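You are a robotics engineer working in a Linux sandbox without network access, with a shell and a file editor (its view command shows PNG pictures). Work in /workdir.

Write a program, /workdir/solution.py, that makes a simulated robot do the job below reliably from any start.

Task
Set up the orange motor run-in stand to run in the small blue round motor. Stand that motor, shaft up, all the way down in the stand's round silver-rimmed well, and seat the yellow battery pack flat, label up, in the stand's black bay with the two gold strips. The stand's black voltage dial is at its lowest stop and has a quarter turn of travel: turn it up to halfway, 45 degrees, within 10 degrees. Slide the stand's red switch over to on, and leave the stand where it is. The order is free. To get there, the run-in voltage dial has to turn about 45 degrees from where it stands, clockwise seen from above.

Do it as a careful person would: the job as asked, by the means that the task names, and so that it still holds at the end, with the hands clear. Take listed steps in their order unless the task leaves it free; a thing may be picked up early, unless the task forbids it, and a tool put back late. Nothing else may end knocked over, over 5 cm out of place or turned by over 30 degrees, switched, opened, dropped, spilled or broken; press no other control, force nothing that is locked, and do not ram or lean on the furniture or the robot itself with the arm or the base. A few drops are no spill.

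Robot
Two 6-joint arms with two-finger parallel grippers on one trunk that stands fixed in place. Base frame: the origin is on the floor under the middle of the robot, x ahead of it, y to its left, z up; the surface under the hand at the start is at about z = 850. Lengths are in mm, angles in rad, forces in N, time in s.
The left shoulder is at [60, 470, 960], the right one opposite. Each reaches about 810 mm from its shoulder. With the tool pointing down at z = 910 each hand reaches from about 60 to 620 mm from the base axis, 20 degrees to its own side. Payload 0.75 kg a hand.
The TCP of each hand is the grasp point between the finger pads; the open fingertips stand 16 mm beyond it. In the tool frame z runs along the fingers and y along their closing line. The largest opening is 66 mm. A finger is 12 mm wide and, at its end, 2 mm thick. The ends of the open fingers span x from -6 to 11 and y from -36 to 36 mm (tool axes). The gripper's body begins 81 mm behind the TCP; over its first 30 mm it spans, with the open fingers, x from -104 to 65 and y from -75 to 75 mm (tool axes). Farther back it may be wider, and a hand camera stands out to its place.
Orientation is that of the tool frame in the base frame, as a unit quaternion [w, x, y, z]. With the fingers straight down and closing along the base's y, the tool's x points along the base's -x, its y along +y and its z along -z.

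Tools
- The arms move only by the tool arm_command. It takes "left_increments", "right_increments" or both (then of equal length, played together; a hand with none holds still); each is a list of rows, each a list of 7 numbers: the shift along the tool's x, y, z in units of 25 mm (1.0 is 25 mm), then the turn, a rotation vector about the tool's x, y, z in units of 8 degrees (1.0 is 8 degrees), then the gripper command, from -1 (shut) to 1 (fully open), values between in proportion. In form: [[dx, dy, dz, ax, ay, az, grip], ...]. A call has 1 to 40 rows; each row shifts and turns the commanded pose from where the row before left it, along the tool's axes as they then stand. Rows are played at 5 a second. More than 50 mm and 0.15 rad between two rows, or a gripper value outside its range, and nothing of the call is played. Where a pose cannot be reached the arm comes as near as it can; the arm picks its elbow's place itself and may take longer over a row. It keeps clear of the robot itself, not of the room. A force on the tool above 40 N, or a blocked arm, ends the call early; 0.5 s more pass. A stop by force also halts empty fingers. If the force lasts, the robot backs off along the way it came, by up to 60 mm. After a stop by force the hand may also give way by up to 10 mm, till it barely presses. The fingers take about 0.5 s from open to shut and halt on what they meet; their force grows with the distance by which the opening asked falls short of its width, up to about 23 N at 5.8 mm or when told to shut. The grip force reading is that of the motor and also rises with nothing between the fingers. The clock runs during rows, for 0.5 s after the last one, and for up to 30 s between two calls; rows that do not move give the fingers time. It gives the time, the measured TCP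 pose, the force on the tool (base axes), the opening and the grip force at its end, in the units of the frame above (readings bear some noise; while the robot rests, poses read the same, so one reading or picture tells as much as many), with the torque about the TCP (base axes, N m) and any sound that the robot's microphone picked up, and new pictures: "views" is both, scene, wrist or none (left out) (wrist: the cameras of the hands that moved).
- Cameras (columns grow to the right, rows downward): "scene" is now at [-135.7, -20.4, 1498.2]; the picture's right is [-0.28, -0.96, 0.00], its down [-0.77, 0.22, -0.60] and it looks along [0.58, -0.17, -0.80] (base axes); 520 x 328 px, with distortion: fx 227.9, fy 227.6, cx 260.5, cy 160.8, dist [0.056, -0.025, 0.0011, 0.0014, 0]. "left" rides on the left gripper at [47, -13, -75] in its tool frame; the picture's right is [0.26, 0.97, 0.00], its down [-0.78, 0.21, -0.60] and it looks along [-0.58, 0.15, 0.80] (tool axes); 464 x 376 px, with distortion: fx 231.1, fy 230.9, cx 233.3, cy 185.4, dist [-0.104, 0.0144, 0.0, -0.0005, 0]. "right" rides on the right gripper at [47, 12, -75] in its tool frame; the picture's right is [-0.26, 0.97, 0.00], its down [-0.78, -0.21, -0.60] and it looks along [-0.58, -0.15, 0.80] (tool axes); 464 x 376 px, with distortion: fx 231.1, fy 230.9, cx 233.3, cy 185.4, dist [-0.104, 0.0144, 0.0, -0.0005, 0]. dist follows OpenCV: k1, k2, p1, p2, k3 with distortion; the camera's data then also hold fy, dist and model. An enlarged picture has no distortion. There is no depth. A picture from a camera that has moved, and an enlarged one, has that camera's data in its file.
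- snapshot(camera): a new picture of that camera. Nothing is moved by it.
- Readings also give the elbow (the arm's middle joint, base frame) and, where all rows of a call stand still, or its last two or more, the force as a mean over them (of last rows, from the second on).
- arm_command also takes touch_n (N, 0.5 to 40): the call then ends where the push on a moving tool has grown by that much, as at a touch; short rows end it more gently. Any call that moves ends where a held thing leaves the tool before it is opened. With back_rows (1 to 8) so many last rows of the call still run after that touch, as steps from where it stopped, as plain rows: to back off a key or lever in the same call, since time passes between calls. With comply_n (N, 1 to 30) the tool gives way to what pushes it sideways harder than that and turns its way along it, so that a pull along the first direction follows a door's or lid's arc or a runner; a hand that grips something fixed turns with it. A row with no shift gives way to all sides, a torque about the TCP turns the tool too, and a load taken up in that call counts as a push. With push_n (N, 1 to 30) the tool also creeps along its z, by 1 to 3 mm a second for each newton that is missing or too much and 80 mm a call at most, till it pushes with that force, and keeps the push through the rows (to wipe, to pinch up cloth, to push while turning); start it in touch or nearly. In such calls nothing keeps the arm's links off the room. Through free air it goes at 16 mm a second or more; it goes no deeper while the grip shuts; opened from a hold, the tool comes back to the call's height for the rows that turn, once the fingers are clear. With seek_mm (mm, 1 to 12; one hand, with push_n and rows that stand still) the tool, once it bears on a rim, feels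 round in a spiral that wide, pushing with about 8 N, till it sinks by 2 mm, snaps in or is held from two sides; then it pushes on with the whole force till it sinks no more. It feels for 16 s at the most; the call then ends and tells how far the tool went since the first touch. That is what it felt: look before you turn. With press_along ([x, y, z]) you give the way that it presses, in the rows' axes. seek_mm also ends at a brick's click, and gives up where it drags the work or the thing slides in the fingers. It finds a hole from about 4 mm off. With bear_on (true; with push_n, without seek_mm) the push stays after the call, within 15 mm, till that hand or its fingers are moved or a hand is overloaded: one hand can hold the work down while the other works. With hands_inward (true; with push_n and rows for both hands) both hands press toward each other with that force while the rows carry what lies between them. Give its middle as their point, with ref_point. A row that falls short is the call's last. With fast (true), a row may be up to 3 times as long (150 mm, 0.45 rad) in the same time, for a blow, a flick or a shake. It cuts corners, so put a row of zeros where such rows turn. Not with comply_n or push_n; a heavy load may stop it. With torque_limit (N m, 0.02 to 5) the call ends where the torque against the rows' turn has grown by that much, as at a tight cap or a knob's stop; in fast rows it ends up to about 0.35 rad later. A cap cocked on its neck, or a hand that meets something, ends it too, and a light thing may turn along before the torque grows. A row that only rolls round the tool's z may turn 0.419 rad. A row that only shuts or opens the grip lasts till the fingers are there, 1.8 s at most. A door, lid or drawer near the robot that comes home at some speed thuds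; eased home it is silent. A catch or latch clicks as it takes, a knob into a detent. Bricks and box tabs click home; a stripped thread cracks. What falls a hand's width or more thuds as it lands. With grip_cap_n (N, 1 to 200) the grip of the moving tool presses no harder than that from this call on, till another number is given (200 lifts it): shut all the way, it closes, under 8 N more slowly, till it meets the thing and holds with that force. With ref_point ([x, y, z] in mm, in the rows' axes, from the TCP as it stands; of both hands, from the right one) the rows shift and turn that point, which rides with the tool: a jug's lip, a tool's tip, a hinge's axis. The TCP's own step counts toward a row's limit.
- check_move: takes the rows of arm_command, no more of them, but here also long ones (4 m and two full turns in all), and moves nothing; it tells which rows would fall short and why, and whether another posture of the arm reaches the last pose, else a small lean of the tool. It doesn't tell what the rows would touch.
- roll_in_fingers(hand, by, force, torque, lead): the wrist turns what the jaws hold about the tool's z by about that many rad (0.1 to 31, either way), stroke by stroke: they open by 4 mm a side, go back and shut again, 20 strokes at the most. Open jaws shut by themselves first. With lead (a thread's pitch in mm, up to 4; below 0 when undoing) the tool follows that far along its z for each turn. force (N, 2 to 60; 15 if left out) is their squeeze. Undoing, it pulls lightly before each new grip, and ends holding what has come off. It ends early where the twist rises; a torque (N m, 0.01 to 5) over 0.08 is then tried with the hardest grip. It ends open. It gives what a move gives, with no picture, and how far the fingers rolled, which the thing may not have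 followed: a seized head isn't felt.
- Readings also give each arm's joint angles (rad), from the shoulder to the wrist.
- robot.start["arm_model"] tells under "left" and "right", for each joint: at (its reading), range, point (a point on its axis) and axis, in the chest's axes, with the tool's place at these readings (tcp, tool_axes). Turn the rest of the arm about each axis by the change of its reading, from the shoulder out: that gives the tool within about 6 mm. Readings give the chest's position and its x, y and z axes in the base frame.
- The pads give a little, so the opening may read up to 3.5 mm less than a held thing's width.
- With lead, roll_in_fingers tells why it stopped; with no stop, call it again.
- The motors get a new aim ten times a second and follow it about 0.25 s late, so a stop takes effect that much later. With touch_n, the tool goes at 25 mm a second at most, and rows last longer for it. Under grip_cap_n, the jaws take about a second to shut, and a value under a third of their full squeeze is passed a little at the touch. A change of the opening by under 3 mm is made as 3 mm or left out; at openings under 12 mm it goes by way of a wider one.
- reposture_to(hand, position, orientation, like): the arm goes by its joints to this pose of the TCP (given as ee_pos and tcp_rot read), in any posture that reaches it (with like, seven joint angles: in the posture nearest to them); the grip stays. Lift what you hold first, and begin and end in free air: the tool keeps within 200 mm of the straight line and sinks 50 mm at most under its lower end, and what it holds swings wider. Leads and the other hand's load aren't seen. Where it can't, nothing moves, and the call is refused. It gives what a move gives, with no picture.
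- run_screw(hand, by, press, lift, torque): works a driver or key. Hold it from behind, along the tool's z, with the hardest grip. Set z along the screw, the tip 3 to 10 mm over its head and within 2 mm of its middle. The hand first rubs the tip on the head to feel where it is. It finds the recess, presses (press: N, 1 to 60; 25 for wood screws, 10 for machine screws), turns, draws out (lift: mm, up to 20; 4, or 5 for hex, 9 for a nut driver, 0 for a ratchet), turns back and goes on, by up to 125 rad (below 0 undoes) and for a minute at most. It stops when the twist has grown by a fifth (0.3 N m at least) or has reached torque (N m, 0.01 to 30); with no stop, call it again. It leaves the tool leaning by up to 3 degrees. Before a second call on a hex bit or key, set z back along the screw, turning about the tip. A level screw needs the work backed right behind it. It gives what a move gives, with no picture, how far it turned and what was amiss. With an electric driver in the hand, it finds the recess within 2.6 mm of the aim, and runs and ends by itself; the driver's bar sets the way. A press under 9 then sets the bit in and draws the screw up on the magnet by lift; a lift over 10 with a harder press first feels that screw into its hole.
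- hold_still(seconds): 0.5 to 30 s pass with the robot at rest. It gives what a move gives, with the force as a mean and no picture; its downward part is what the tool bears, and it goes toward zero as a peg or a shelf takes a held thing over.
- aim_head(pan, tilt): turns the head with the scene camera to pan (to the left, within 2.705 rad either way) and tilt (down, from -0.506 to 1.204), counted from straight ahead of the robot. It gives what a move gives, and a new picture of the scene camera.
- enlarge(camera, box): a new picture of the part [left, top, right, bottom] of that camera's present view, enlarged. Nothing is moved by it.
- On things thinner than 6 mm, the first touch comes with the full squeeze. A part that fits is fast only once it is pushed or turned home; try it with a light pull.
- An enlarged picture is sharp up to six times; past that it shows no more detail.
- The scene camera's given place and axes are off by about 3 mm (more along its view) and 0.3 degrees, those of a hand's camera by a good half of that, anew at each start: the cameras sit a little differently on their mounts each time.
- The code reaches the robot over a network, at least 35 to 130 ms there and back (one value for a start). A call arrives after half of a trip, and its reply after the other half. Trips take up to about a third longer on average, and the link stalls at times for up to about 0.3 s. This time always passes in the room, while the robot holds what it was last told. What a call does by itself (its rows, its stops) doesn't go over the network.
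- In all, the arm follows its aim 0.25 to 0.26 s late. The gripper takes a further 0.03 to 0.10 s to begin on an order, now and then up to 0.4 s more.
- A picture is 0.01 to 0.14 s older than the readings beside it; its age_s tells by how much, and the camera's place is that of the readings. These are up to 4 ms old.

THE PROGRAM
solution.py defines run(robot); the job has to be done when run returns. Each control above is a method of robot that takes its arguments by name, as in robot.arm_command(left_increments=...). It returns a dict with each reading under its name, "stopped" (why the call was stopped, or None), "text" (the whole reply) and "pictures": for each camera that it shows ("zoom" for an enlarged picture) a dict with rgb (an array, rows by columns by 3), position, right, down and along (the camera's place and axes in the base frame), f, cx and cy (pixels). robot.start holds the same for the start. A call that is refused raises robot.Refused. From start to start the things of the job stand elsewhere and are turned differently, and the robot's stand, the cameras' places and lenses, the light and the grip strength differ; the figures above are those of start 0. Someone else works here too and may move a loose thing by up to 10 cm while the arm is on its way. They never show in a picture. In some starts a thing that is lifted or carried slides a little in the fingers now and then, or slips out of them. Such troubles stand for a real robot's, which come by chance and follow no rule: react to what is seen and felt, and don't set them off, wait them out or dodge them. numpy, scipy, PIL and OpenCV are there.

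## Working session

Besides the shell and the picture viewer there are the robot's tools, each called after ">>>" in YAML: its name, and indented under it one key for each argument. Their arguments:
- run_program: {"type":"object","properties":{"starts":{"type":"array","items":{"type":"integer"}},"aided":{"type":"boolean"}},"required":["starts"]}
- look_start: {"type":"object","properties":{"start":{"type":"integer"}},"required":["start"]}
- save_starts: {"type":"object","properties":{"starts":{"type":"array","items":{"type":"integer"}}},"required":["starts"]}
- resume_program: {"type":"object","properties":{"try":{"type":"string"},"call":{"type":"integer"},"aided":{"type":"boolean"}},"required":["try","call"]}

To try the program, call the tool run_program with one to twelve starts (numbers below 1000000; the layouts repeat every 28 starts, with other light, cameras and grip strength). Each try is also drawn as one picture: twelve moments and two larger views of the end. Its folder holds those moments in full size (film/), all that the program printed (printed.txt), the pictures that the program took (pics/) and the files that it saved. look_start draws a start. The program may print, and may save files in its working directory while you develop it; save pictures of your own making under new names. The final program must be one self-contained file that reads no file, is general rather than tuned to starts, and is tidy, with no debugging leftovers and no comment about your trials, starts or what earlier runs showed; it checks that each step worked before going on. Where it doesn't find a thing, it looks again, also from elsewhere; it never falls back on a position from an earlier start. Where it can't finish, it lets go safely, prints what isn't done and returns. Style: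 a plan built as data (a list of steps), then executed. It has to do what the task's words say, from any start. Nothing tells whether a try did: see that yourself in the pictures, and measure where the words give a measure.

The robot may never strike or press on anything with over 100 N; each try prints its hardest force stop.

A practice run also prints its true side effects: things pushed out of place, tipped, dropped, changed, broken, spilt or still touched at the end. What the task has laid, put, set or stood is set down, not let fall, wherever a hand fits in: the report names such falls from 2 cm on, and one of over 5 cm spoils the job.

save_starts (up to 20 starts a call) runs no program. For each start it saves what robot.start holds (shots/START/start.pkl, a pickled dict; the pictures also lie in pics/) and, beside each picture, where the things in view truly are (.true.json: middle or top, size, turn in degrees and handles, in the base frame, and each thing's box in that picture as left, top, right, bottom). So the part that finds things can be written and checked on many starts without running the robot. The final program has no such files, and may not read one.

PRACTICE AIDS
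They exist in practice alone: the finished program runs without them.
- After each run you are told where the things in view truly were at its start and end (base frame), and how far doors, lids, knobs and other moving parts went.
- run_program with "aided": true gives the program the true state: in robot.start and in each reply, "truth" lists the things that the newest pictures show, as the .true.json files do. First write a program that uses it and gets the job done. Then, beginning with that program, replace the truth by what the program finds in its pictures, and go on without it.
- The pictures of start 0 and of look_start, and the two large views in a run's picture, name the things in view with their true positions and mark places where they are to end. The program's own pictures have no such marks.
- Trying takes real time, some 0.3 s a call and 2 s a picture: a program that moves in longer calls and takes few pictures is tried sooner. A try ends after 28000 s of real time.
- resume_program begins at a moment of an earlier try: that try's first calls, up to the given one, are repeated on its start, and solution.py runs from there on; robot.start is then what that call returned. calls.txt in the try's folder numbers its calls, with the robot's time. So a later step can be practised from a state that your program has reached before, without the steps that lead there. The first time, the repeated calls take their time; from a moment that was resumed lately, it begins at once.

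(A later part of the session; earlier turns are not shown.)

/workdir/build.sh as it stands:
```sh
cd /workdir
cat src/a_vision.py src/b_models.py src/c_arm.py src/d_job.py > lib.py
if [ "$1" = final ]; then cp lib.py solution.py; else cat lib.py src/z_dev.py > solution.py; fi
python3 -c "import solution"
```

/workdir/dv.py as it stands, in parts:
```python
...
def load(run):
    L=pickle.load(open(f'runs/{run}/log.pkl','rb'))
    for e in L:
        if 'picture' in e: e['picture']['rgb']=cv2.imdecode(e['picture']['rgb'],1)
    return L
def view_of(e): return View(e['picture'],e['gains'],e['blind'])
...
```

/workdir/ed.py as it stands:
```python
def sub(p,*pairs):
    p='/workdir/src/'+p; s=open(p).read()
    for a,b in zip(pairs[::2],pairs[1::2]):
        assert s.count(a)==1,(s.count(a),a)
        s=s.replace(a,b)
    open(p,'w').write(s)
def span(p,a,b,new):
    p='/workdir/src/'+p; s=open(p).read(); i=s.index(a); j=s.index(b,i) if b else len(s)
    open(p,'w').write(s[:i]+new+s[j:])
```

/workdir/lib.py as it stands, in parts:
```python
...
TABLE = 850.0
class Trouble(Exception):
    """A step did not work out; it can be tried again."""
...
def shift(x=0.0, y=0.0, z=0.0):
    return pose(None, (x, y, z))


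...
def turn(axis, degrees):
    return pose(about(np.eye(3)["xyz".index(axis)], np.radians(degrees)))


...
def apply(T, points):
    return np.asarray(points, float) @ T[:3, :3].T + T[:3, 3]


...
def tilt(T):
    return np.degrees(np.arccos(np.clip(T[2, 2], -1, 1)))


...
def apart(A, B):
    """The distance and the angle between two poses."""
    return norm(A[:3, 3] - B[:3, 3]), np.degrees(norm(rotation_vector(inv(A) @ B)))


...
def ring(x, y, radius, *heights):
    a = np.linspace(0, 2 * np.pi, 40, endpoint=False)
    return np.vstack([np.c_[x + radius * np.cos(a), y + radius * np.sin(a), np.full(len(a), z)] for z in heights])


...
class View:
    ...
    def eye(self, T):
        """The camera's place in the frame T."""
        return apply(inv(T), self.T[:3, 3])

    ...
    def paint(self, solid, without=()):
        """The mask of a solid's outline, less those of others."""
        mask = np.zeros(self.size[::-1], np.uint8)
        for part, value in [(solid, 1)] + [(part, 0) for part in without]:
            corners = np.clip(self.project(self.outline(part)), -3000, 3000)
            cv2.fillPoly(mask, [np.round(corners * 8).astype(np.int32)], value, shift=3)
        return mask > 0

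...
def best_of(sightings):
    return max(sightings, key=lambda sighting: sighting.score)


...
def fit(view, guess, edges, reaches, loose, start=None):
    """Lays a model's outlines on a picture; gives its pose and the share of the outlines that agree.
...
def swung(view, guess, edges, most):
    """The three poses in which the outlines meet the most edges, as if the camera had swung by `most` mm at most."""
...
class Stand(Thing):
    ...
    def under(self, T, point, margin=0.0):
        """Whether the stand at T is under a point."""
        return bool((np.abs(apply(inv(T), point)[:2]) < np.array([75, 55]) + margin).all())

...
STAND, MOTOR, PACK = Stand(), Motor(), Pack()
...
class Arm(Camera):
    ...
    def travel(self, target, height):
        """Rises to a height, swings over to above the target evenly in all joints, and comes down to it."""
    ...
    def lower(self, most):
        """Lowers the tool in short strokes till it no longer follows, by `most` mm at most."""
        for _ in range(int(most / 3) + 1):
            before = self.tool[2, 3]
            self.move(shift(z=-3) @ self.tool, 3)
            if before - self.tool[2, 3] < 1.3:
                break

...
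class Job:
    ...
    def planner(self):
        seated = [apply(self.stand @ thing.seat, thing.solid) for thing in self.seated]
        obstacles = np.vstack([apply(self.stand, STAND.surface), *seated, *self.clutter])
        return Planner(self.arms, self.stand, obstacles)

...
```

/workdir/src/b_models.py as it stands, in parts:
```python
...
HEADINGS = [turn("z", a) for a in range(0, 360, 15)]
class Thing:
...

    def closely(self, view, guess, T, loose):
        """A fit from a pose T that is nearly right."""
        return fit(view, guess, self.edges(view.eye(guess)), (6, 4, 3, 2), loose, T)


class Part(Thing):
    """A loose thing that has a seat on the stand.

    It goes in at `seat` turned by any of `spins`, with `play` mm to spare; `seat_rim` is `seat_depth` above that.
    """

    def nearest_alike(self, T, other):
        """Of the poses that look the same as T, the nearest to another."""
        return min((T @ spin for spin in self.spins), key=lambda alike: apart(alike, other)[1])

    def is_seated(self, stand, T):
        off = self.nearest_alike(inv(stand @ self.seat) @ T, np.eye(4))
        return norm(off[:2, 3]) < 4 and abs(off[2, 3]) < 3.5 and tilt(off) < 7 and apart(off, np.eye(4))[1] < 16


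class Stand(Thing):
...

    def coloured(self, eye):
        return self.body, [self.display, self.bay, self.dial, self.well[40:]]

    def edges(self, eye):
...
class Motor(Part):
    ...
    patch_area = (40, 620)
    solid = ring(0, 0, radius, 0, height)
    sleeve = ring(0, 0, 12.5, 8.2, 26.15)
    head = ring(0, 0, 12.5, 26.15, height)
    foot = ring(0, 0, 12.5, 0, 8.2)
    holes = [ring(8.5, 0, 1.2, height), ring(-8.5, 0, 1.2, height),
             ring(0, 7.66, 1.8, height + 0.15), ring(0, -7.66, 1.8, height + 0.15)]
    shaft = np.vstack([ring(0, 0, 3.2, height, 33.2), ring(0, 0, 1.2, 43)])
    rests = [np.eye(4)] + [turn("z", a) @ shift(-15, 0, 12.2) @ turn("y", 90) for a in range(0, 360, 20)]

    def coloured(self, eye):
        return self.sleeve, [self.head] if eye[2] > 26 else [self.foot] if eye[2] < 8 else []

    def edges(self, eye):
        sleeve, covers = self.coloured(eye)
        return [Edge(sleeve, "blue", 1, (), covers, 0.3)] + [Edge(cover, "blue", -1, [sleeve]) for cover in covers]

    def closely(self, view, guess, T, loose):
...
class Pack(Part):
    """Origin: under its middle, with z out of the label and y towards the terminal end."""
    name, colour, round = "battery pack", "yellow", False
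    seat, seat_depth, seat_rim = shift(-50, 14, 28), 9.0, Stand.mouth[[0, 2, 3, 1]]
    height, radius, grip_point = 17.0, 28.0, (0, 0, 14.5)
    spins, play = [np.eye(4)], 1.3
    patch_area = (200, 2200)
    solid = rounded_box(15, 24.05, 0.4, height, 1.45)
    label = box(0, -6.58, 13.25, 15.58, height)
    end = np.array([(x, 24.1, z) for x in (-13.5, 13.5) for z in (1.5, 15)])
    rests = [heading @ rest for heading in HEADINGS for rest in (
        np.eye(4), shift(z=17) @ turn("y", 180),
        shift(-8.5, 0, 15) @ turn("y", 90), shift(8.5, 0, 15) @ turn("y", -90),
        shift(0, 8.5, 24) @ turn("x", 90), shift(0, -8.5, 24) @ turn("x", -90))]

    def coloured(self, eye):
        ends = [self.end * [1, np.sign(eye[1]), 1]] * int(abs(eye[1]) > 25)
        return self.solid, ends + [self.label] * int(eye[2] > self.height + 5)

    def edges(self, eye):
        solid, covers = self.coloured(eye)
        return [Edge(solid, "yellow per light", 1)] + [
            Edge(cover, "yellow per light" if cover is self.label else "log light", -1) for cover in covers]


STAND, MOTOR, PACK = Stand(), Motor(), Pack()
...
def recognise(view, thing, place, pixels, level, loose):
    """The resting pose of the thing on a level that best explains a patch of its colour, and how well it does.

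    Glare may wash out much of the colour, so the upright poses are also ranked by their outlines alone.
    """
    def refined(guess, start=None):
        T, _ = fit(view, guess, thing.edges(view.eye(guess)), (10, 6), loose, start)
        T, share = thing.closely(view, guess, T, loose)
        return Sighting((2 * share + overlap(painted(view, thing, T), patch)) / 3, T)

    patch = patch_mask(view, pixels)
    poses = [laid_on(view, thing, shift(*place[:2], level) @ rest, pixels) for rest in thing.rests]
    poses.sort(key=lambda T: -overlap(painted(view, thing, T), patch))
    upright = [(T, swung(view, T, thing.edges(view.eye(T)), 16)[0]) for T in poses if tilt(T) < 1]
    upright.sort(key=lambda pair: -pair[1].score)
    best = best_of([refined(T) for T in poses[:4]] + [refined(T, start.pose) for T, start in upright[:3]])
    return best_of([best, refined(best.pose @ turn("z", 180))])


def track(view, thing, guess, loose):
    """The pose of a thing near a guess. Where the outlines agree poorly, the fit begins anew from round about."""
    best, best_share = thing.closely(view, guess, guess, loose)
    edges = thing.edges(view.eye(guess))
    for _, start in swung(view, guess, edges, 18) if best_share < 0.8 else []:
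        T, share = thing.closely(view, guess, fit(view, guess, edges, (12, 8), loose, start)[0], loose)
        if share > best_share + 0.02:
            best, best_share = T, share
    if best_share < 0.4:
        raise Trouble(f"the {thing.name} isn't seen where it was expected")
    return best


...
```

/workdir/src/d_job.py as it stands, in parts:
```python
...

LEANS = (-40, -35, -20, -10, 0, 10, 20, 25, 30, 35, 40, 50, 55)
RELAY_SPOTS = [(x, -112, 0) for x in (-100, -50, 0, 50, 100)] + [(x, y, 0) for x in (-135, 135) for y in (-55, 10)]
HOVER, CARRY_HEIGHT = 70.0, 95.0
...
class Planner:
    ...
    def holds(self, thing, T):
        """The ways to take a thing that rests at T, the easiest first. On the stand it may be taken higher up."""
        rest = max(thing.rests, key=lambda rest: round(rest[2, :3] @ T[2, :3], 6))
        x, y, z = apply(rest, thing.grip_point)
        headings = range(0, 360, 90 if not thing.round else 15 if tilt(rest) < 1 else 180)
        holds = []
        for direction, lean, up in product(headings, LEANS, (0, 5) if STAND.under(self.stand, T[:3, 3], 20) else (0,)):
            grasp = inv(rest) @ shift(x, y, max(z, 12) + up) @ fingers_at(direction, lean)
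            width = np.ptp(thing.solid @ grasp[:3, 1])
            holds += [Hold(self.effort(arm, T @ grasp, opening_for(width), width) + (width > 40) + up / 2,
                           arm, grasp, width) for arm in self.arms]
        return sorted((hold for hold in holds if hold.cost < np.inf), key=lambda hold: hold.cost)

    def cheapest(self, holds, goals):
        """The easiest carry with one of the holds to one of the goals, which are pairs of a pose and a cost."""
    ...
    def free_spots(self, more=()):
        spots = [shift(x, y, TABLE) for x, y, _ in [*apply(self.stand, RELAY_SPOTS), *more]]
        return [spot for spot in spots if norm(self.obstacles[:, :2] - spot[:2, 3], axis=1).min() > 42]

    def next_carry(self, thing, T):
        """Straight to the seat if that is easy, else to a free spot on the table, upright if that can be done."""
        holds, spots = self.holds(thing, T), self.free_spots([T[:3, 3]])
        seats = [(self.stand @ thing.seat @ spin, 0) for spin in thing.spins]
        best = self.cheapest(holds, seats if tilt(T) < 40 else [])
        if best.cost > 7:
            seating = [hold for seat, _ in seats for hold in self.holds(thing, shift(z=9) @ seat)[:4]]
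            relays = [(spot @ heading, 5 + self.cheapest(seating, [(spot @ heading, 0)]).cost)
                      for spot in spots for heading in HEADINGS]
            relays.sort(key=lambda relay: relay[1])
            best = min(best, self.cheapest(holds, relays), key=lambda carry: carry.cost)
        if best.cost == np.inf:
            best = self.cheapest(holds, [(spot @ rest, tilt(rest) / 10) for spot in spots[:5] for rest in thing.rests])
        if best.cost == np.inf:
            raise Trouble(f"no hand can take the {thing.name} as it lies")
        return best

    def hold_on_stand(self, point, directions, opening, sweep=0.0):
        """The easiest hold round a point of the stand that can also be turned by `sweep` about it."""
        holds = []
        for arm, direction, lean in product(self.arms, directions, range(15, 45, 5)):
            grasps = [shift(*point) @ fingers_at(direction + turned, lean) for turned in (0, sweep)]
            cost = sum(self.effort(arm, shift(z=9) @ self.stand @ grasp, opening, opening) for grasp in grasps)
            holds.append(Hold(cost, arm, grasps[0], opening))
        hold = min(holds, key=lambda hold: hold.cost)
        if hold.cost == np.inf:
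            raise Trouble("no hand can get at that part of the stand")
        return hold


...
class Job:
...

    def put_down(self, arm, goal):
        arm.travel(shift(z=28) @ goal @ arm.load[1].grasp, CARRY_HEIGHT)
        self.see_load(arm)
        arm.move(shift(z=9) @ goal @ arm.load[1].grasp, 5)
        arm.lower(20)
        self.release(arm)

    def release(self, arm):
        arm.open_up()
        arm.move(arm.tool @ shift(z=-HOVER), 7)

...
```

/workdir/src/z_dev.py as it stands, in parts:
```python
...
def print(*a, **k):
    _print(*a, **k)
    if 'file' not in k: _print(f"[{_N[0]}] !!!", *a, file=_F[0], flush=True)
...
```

```bash
cd /workdir && python3 - <<'E'
from ed import *
sub('b_models.py','''        return fit(view, guess, self.edges(view.eye(guess)), (6, 4, 3, 2), loose, T)
''','''        return fit(view, guess, self.edges(view.eye(guess)), (6, 4, 3, 2), loose, T)

    def turned_round(self, T):
        """The pose that has the same outline as T, but lies the other way round."""
        return T @ turn("z", 180)

    def marks(self, view, T):
        """What speaks for a pose, apart from its outlines."""
        return 0.0
''',
'''    It goes in at `seat` turned by any''','''    It can rest on each of its `faces`.
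    It goes in at `seat` turned by any''',
'''    rests = [np.eye(4)] + [turn("z", a) @ shift(-15, 0, 12.2) @ turn("y", 90) for a in range(0, 360, 20)]
''','''    faces = [np.eye(4), shift(-15, 0, 12.2) @ turn("y", 90), shift(15, 0, 12.2) @ turn("y", -90)]
    rests = faces[:1] + [heading @ face for heading, face in product(HEADINGS, faces[1:2])]
''',
'''    def closely(self, view, guess, T, loose):
        """Where it stands''','''    def turned_round(self, T):
        return T @ shift(z=34.35) @ turn("y", 180) if tilt(T) > 45 else T

    def marks(self, view, T):
        """How clearly the gold tabs show at its foot."""
        return view.channel["yellow per light"][view.paint(apply(T, ring(0, 0, 13, 0, 4.1)))].max(initial=0) / 50

    def closely(self, view, guess, T, loose):
        """Where it stands''')
span('b_models.py','    rests = [heading @ rest for heading in HEADINGS for rest in (','    def coloured(self, eye):\n        ends','''    faces = [np.eye(4), shift(z=17) @ turn("y", 180),
             shift(-8.5, 0, 15) @ turn("y", 90), shift(8.5, 0, 15) @ turn("y", -90),
             shift(0, 8.5, 24) @ turn("x", 90), shift(0, -8.5, 24) @ turn("x", -90)]
    rests = [heading @ face for heading, face in product(HEADINGS, faces)]

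''')
sub('b_models.py','''    def is_seated(self, stand, T):''','''    def face_down(self, T):
        return max(self.faces, key=lambda face: face[2, :3] @ T[2, :3])

    def is_seated(self, stand, T):''',
'so the upright poses are also ranked','so the likelier poses are also ranked')
span('b_models.py','    upright = [(T, swung','def track(','''    starts = [(T, swung(view, T, thing.edges(view.eye(T)), 16)[0]) for k, T in enumerate(poses) if k < 8 or tilt(T) < 1]
    starts.sort(key=lambda pair: -pair[1].score)
    best = best_of([refined(T) for T in poses[:4]] + [refined(T, start.pose) for T, start in starts[:4]])
    return max(best, refined(thing.turned_round(best.pose)), key=lambda one: one.score + thing.marks(view, one.pose))


''')
sub('d_job.py','LEANS = (-40, -35, -20, -10, 0, 10, 20, 25, 30, 35, 40, 50, 55)','LEANS = (-40, -35, -30, -20, -10, 0, 10, 20, 25, 30, 35, 40)\nSLANTS = [np.eye(4)] + [turn(axis, angle) for axis in "xy" for angle in (-15, 15)]',
'''        rest = max(thing.rests, key=lambda rest: round(rest[2, :3] @ T[2, :3], 6))
''','''        rest = thing.face_down(T)
''')
span('d_job.py','    def next_carry(self','    def hold_on_stand','''    def righting(self, thing, T, spots):
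        """The easiest carry that leaves a thing more nearly upright. It may be let go aslant, to settle by itself."""
        rests = [slant @ face for face, slant in product(thing.faces, SLANTS) if tilt(face) < tilt(T) - 45]
        rests = [shift(z=-apply(rest, thing.solid)[:, 2].min()) @ rest for rest in rests]
        return self.cheapest(self.holds(thing, T), [(spot @ heading @ rest, tilt(rest) / 10)
                                                    for spot, heading, rest in product(spots, HEADINGS[::2], rests)])

    def next_carry(self, thing, T):
        """Straight to the seat, or upright first, if that is easy; else to a spot on the table from where it is."""
        holds, spots = self.holds(thing, T), self.free_spots([T[:3, 3]])
        places = [spot @ heading @ thing.face_down(T) for spot, heading in product(spots, HEADINGS)]
        relays = []
        if tilt(T) < 40:
            seats = [self.stand @ thing.seat @ spin for spin in thing.spins]
            best = self.cheapest(holds, [(seat, 0) for seat in seats])
            if best.cost > 7:
                seating = [hold for seat in seats for hold in self.holds(thing, shift(z=9) @ seat)[:4]]
                relays = [(place, 5 + self.cheapest(seating, [(place, 0)]).cost) for place in places]
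        else:
            best = self.righting(thing, T, spots)
            if best.cost == np.inf:
                relays = [(place, self.righting(thing, place, spots[:3]).cost) for place in places[:72:3]]
        best = min(best, self.cheapest(holds, sorted(relays, key=lambda relay: relay[1])), key=lambda carry: carry.cost)
        if best.cost == np.inf:
            best = self.cheapest(holds, [(place, 0) for place in places if apart(place, T)[0] > 40])
        if best.cost == np.inf:
            raise Trouble(f"no hand can take the {thing.name} as it lies")
        return best

''')
span('d_job.py','    def put_down(self','    def release(','''    def put_down(self, arm, goal):
        arm.travel(shift(z=12) @ goal @ arm.load[1].grasp, CARRY_HEIGHT)
        arm.lower(24)
        self.release(arm)

''')
E
sh build.sh; cat t5.py; cat > t11.py <<'E'
from dv import *
import sys
for run in sys.argv[1:]:
  for e in load(run):
    if e['kind']=='recognise' and e['thing']=='motor' and e['score']>0.45 and e['n']<300:
        v=view_of(e); s,T=recognise(v,MOTOR,*e['args']); ax=T[:3,2]
        print(run,e['n'],'%.2f>%.2f'%(e['score'],s),apply(T,(0,0,17)),'tilt %.0f axis %4.0f'%(tilt(T),np.degrees(np.arctan2(ax[1],ax[0]))))
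E
python3 t11.py 015_start23 015_start24
```

```text
import pickle,time,json,sys
from lib import *
np.set_printoptions(precision=0,suppress=True,linewidth=200)
def hd(T): return f"hd {np.degrees(np.arctan2(-T[0,1], T[1,1])):.0f} ln {np.degrees(np.arctan2(-T[2,0], -T[2,2])):.0f}"
import subprocess,re
rows=subprocess.run(['python3','tab.py'],capture_output=True,text=True).stdout.split('\n')[:28]
for k,l in enumerate(rows):
    v=[float(x) for x in re.findall(r'-?\d+\.\d+',l)]
    class R: start=pickle.load(open(f'shots/{k}/start.pkl','rb'))
    j=Job(R); j.stand=shift(v[8],v[9],TABLE)@turn('z',v[11])
    out=f"{k} S{v[8:10]} "; t0=time.time()
    for th,T in ((PACK,shift(v[4],v[5],TABLE)@turn("z",v[7])),(MOTOR,shift(v[0],v[1],TABLE)@turn("z",v[3]))):
        for i in range(3):
            c=j.planner().next_carry(th,T)
            out+=f"| {th.name[0]} {c.cost:.1f} {c.hold.arm.name[0]} {hd(T@c.hold.grasp)}>{hd(c.goal@c.hold.grasp).split()[1]}{' W' if c.hold.width>40 else ''} "
            T=c.goal
            if STAND.under(j.stand,T[:3,3]): break
            out+=f"@{T[:2,3]}"
        j.seated.add(th)
    h=j.planner().hold_on_stand((*STAND.DIAL, 38.5), range(45, 181, 15), 44, -45); out+=f"| d {h.cost:.1f} {h.arm.name[0]} {hd(j.stand@h.grasp)}"
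    h=j.planner().hold_on_stand((-39,-28.6, 35.5), [90], 36); out+=f"| s {h.cost:.1f} {h.arm.name[0]} {hd(j.stand@h.grasp)}"
    print(out,'%.0fs'%(time.time()-t0))
015_start23 102 0.74>0.74 [ 351.31 -293.33  867.  ] tilt 0 axis   -6
015_start23 105 0.74>0.74 [ 339.58 -292.77  864.35] tilt 2 axis  -33
015_start23 138 0.73>0.73 [ 365.27 -186.65  862.2 ] tilt 90 axis  174
015_start23 143 0.70>0.71 [ 352.2  -194.26  857.86] tilt 90 axis  176
015_start23 154 0.73>0.73 [ 365.23 -186.6   862.2 ] tilt 90 axis  174
015_start23 158 0.52>0.77 [ 359.69 -183.88  864.96] tilt 91 axis  173
015_start23 164 0.74>0.74 [ 353.69 -194.44  857.37] tilt 90 axis  176
015_start23 198 0.77>0.77 [ 369.67 -188.63  862.2 ] tilt 90 axis  173
015_start23 202 0.52>0.71 [ 356.18 -188.86  861.41] tilt 89 axis  175
015_start23 241 0.85>0.85 [293.08 -45.77 867.  ] tilt 0 axis  -94
015_start23 244 0.96>0.96 [288.13 -41.75 867.  ] tilt 1 axis -113
015_start24 95 0.92>0.92 [ 298.73 -157.52  867.  ] tilt 0 axis  -98
015_start24 98 0.98>0.98 [ 290.3  -163.44  865.64] tilt 2 axis   27
015_start24 131 0.93>0.93 [ 301.71 -167.24  862.2 ] tilt 90 axis  -84
015_start24 144 0.93>0.93 [ 301.71 -167.25  862.2 ] tilt 90 axis  -84
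015_start24 157 0.93>0.93 [ 301.65 -167.14  862.2 ] tilt 90 axis  -84
015_start24 170 0.93>0.93 [ 301.66 -167.13  862.2 ] tilt 90 axis  -84
015_start24 174 0.96>0.96 [ 297.92 -172.58  864.48] tilt 88 axis  -85
015_start24 180 0.95>0.95 [ 294.48 -166.82  865.05] tilt 90 axis  -84
015_start24 190 0.94>0.93 [ 301.76 -167.24  862.2 ] tilt 90 axis  -84
015_start24 248 0.93>0.93 [ 301.66 -167.14  862.2 ] tilt 90 axis  -84
015_start24 252 0.97>0.97 [ 298.21 -172.19  864.75] tilt 88 axis  -85
015_start24 288 0.85>0.84 [294.62   8.09 862.2 ] tilt 90 axis   20
015_start24 288 0.72>0.72 [294.62   8.09 862.2 ] tilt 90 axis   20
015_start24 292 0.83>0.83 [291.31   0.35 861.4 ] tilt 91 axis   20
```

```bash
cd /workdir && python3 - <<'E'
from ed import *
sub('d_job.py','''        if best.cost == np.inf:
            best = self.cheapest(holds, [(place, 0) for place in places if apart(place, T)[0] > 40])
''','')
E
sh build.sh; cat > t12.py <<'E'
import pickle,time,json,sys
from lib import *
np.set_printoptions(precision=0,suppress=True,linewidth=200)
def hd(T): return f"{np.degrees(np.arctan2(-T[0,1], T[1,1])):.0f}/{np.degrees(np.arctan2(-T[2,0], -T[2,2])):.0f}"
class R: start=pickle.load(open(f'shots/0/start.pkl','rb'))
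rng=np.random.default_rng(int(sys.argv[2])); th={'m':MOTOR,'p':PACK}[sys.argv[1]]
for k in range(int(sys.argv[3])):
    j=Job(R); sx,sy=[(400,-50),(450,0),(400,-100)][k%3]; j.stand=shift(sx,sy,TABLE)@turn('z',-90)
    if th is MOTOR: j.seated.add(PACK)
    while True:
        x,y=rng.uniform(sx-180,sx+50),sy+rng.uniform(-300,300)
        if not STAND.under(j.stand,(x,y,TABLE),28): break
    f=rng.integers(1,len(th.faces)); T=shift(x,y,TABLE)@turn('z',rng.uniform(0,360))@th.faces[f]
    out=f"S{sx},{sy} {T[:2,3]} f{f} "; t0=time.time()
    for i in range(5):
        try: c=j.planner().next_carry(th,T)
        except Trouble as e: out+='STUCK'; break
        out+=f"| {c.cost:.0f} {c.hold.arm.name[0]} {hd(T@c.hold.grasp)}>{hd(c.goal@c.hold.grasp)}{' W' if c.hold.width>40 else ''} t{tilt(c.goal):.0f} "
        T=c.goal
        if STAND.under(j.stand,T[:3,3]): break
        face=th.face_down(T); T=min((shift(*apply(T,(0,0,10))[:2],TABLE)@h@face for h in HEADINGS),key=lambda P:apart(P,T)[1])
    print(out,'%.0fs'%(time.time()-t0),flush=True)
E
(python3 t12.py m 0 24 > v/o1.txt & python3 t12.py p 0 14 > v/o2.txt; wait); cat v/o1.txt v/o2.txt
```

```text
S400,-50 [ 352. -190.] f1 | 19 r 6/-20>30/55 t15 | 1 r 105/30>-15/30 t0  1s
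S450,0 [469. 257.] f1 | 18 l -142/-20>-0/55 t15 | 2 r 90/30>-0/30 t0  1s
S400,-100 [444.  78.] f2 | 69 l -51/30>60/-45 t15 | 0 r 135/20>-15/20 t0  1s
S400,-50 [221.  74.] f1 | 18 l 63/-20>-0/55 t15 | 0 r 90/25>-0/25 t0  1s
S450,0 [328. -57.] f1 | 55 l -135/35>180/-40 t15 | 2 r 90/30>-0/30 t0  1s
S400,-100 [455. 202.] f1 | 19 l -113/-20>-0/55 t15 | 0 r 90/20>-0/20 t0  1s
S400,-50 [380.  74.] f2 | 20 l -131/30>-90/30 t90 | 18 r -90/-20>30/55 t15 | 1 r 105/30>-15/30 t0  9s
S450,0 [330.   1.] f1 | 20 r -40/-20>30/55 t15 | 2 r 120/30>-0/30 t0  1s
S400,-100 [ 344. -194.] f2 | 18 r -58/-20>-0/55 t15 | 0 r 90/20>-0/20 t0  3s
S400,-50 [312. 199.] f2 | 18 l -98/-20>-120/55 t15 | 2 r 135/30>-15/30 t0  2s
S450,0 [ 410. -235.] f1 | 18 r -77/-20>30/55 t15 | 2 r 120/30>-0/30 t0  1s
S400,-100 [289. 131.] f2 | 18 l -159/-20>-120/55 t15 | 0 r 135/20>-15/20 t0  2s
S400,-50 [ 302. -274.] f2 | 18 r 107/-20>30/55 t15 | 1 r 105/30>-15/30 t0  1s
S450,0 [ 335. -277.] f1 | 18 r 146/-20>30/55 t15 | 2 r 120/30>-0/30 t0  1s
S400,-100 [ 261. -331.] f2 | 18 r -72/-20>-0/55 t15 | 0 r 90/20>-0/20 t0  1s
S400,-50 [ 389. -236.] f2 | 18 r 159/-20>30/55 t15 | 1 r 105/30>-15/30 t0  1s
S450,0 [ 367. -243.] f2 | 18 r 154/-20>30/55 t15 | 2 r 120/30>-0/30 t0  1s
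S400,-100 [306. 173.] f2 | 18 l -0/-20>-120/55 t15 | 0 r 135/20>-15/20 t0  1s
S400,-50 [448. 234.] f1 | 19 l -87/-20>-0/55 t15 | 0 r 90/25>-0/25 t0  1s
S450,0 [425. 133.] f1 | 18 l -24/25>-90/25 t90 | 18 r -90/-20>30/55 t15 | 2 r 120/30>-0/30 t0  7s
S400,-100 [261.  34.] f2 | 18 l 168/-20>-120/55 t15 | 0 r 135/20>-15/20 t0  2s
S400,-50 [238. 166.] f2 | 18 l 173/-20>-120/55 t15 | 2 r 135/30>-15/30 t0  1s
S450,0 [ 502. -220.] f2 | 18 r 140/-20>30/55 t15 | 2 r 120/30>-0/30 t0  1s
S400,-100 [287.  74.] f2 | 18 l 152/-20>-120/55 t15 | 0 r 135/20>-15/20 t0  1s
S400,-50 [ 358. -189.] f2 | 20 r 6/-20>30/55 W t15 | 3 r 120/30>-0/30 t0  1s
S450,0 [457. 248.] f1 | 27 l 128/-20>-120/55 t105 | 19 l -120/-20>-120/55 t15 | 2 l -120/30>-0/30 t0  5s
S400,-100 [442.  95.] f4 | 19 l -141/-20>-30/55 t15 | 2 r 150/20>-0/20 t0  1s
S400,-50 [228.  88.] f1 | 27 l 153/-20>-30/55 t105 | 18 l -120/20>-45/20 t90 | 18 l 45/-20>-30/55 t15 | 7 l -30/20>-135/20 t0 | 2 r 45/30>-0/30 t0  17s
S450,0 [345. -40.] f3 | 20 r -135/-20>30/55 W t15 | 2 l -60/25>-0/25 t0  1s
S400,-100 [449. 189.] f1 | 28 l 157/-20>-120/55 t105 | 69 r 60/30>180/-45 t15 | 1 r -0/30>-0/30 t0  3s
S400,-50 [363.  69.] f4 | 19 l -131/25>-0/25 t90 | 18 l 90/-20>-30/55 t15 | 7 l -30/20>-135/20 t0 | 2 r 45/30>-0/30 t0  12s
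S450,0 [335.  -3.] f2 | 21 r -40/-20>30/55 W t15 | 7 l -60/10>-150/10 t0 | 2 l 30/30>-0/30 t0  1s
S400,-100 [ 344. -211.] f4 | 19 r 122/20>-0/20 t90 | 18 r -90/-20>-0/55 t15 | 3 r 180/10>-0/10 t0  12s
S400,-50 [311. 193.] f3 | 19 l -98/-20>-120/55 W t15 | 7 l -30/20>-135/20 t0 | 2 r 45/30>-0/30 t0  2s
S450,0 [ 411. -241.] f2 | 19 r -77/-20>30/55 W t15 | 7 l -60/10>-150/10 t0 | 2 l 30/30>-0/30 t0  2s
S400,-100 [278. 118.] f5 | 19 l 111/-20>-120/55 t15 | 6 r 60/20>150/20 t0 | 1 r -30/30>-0/30 t0  1s
S400,-50 [ 289. -262.] f5 | 18 r 17/-20>30/55 t15 | 2 r 30/30>-0/30 t0  1s
S450,0 [ 316. -264.] f3 | 19 r -34/-20>30/55 W t15 | 2 l -60/25>-0/25 t0  1s
```

```bash
cd /workdir && sed -i "s|^DROPS = .*|DROPS = [[('bat','half',0,0,10,('x',35)),('mot','half',0,0,0,('y',-45))],[('bat','here',0,0,25,('x',-50)),('mot','here',0,0,0,('x',40))],[('bat','here',0,0,35,('y',-55)),('mot','here',0,0,0,('y',-50))]]|" src/z_dev.py; sh build.sh
```

```text
(no output)
```

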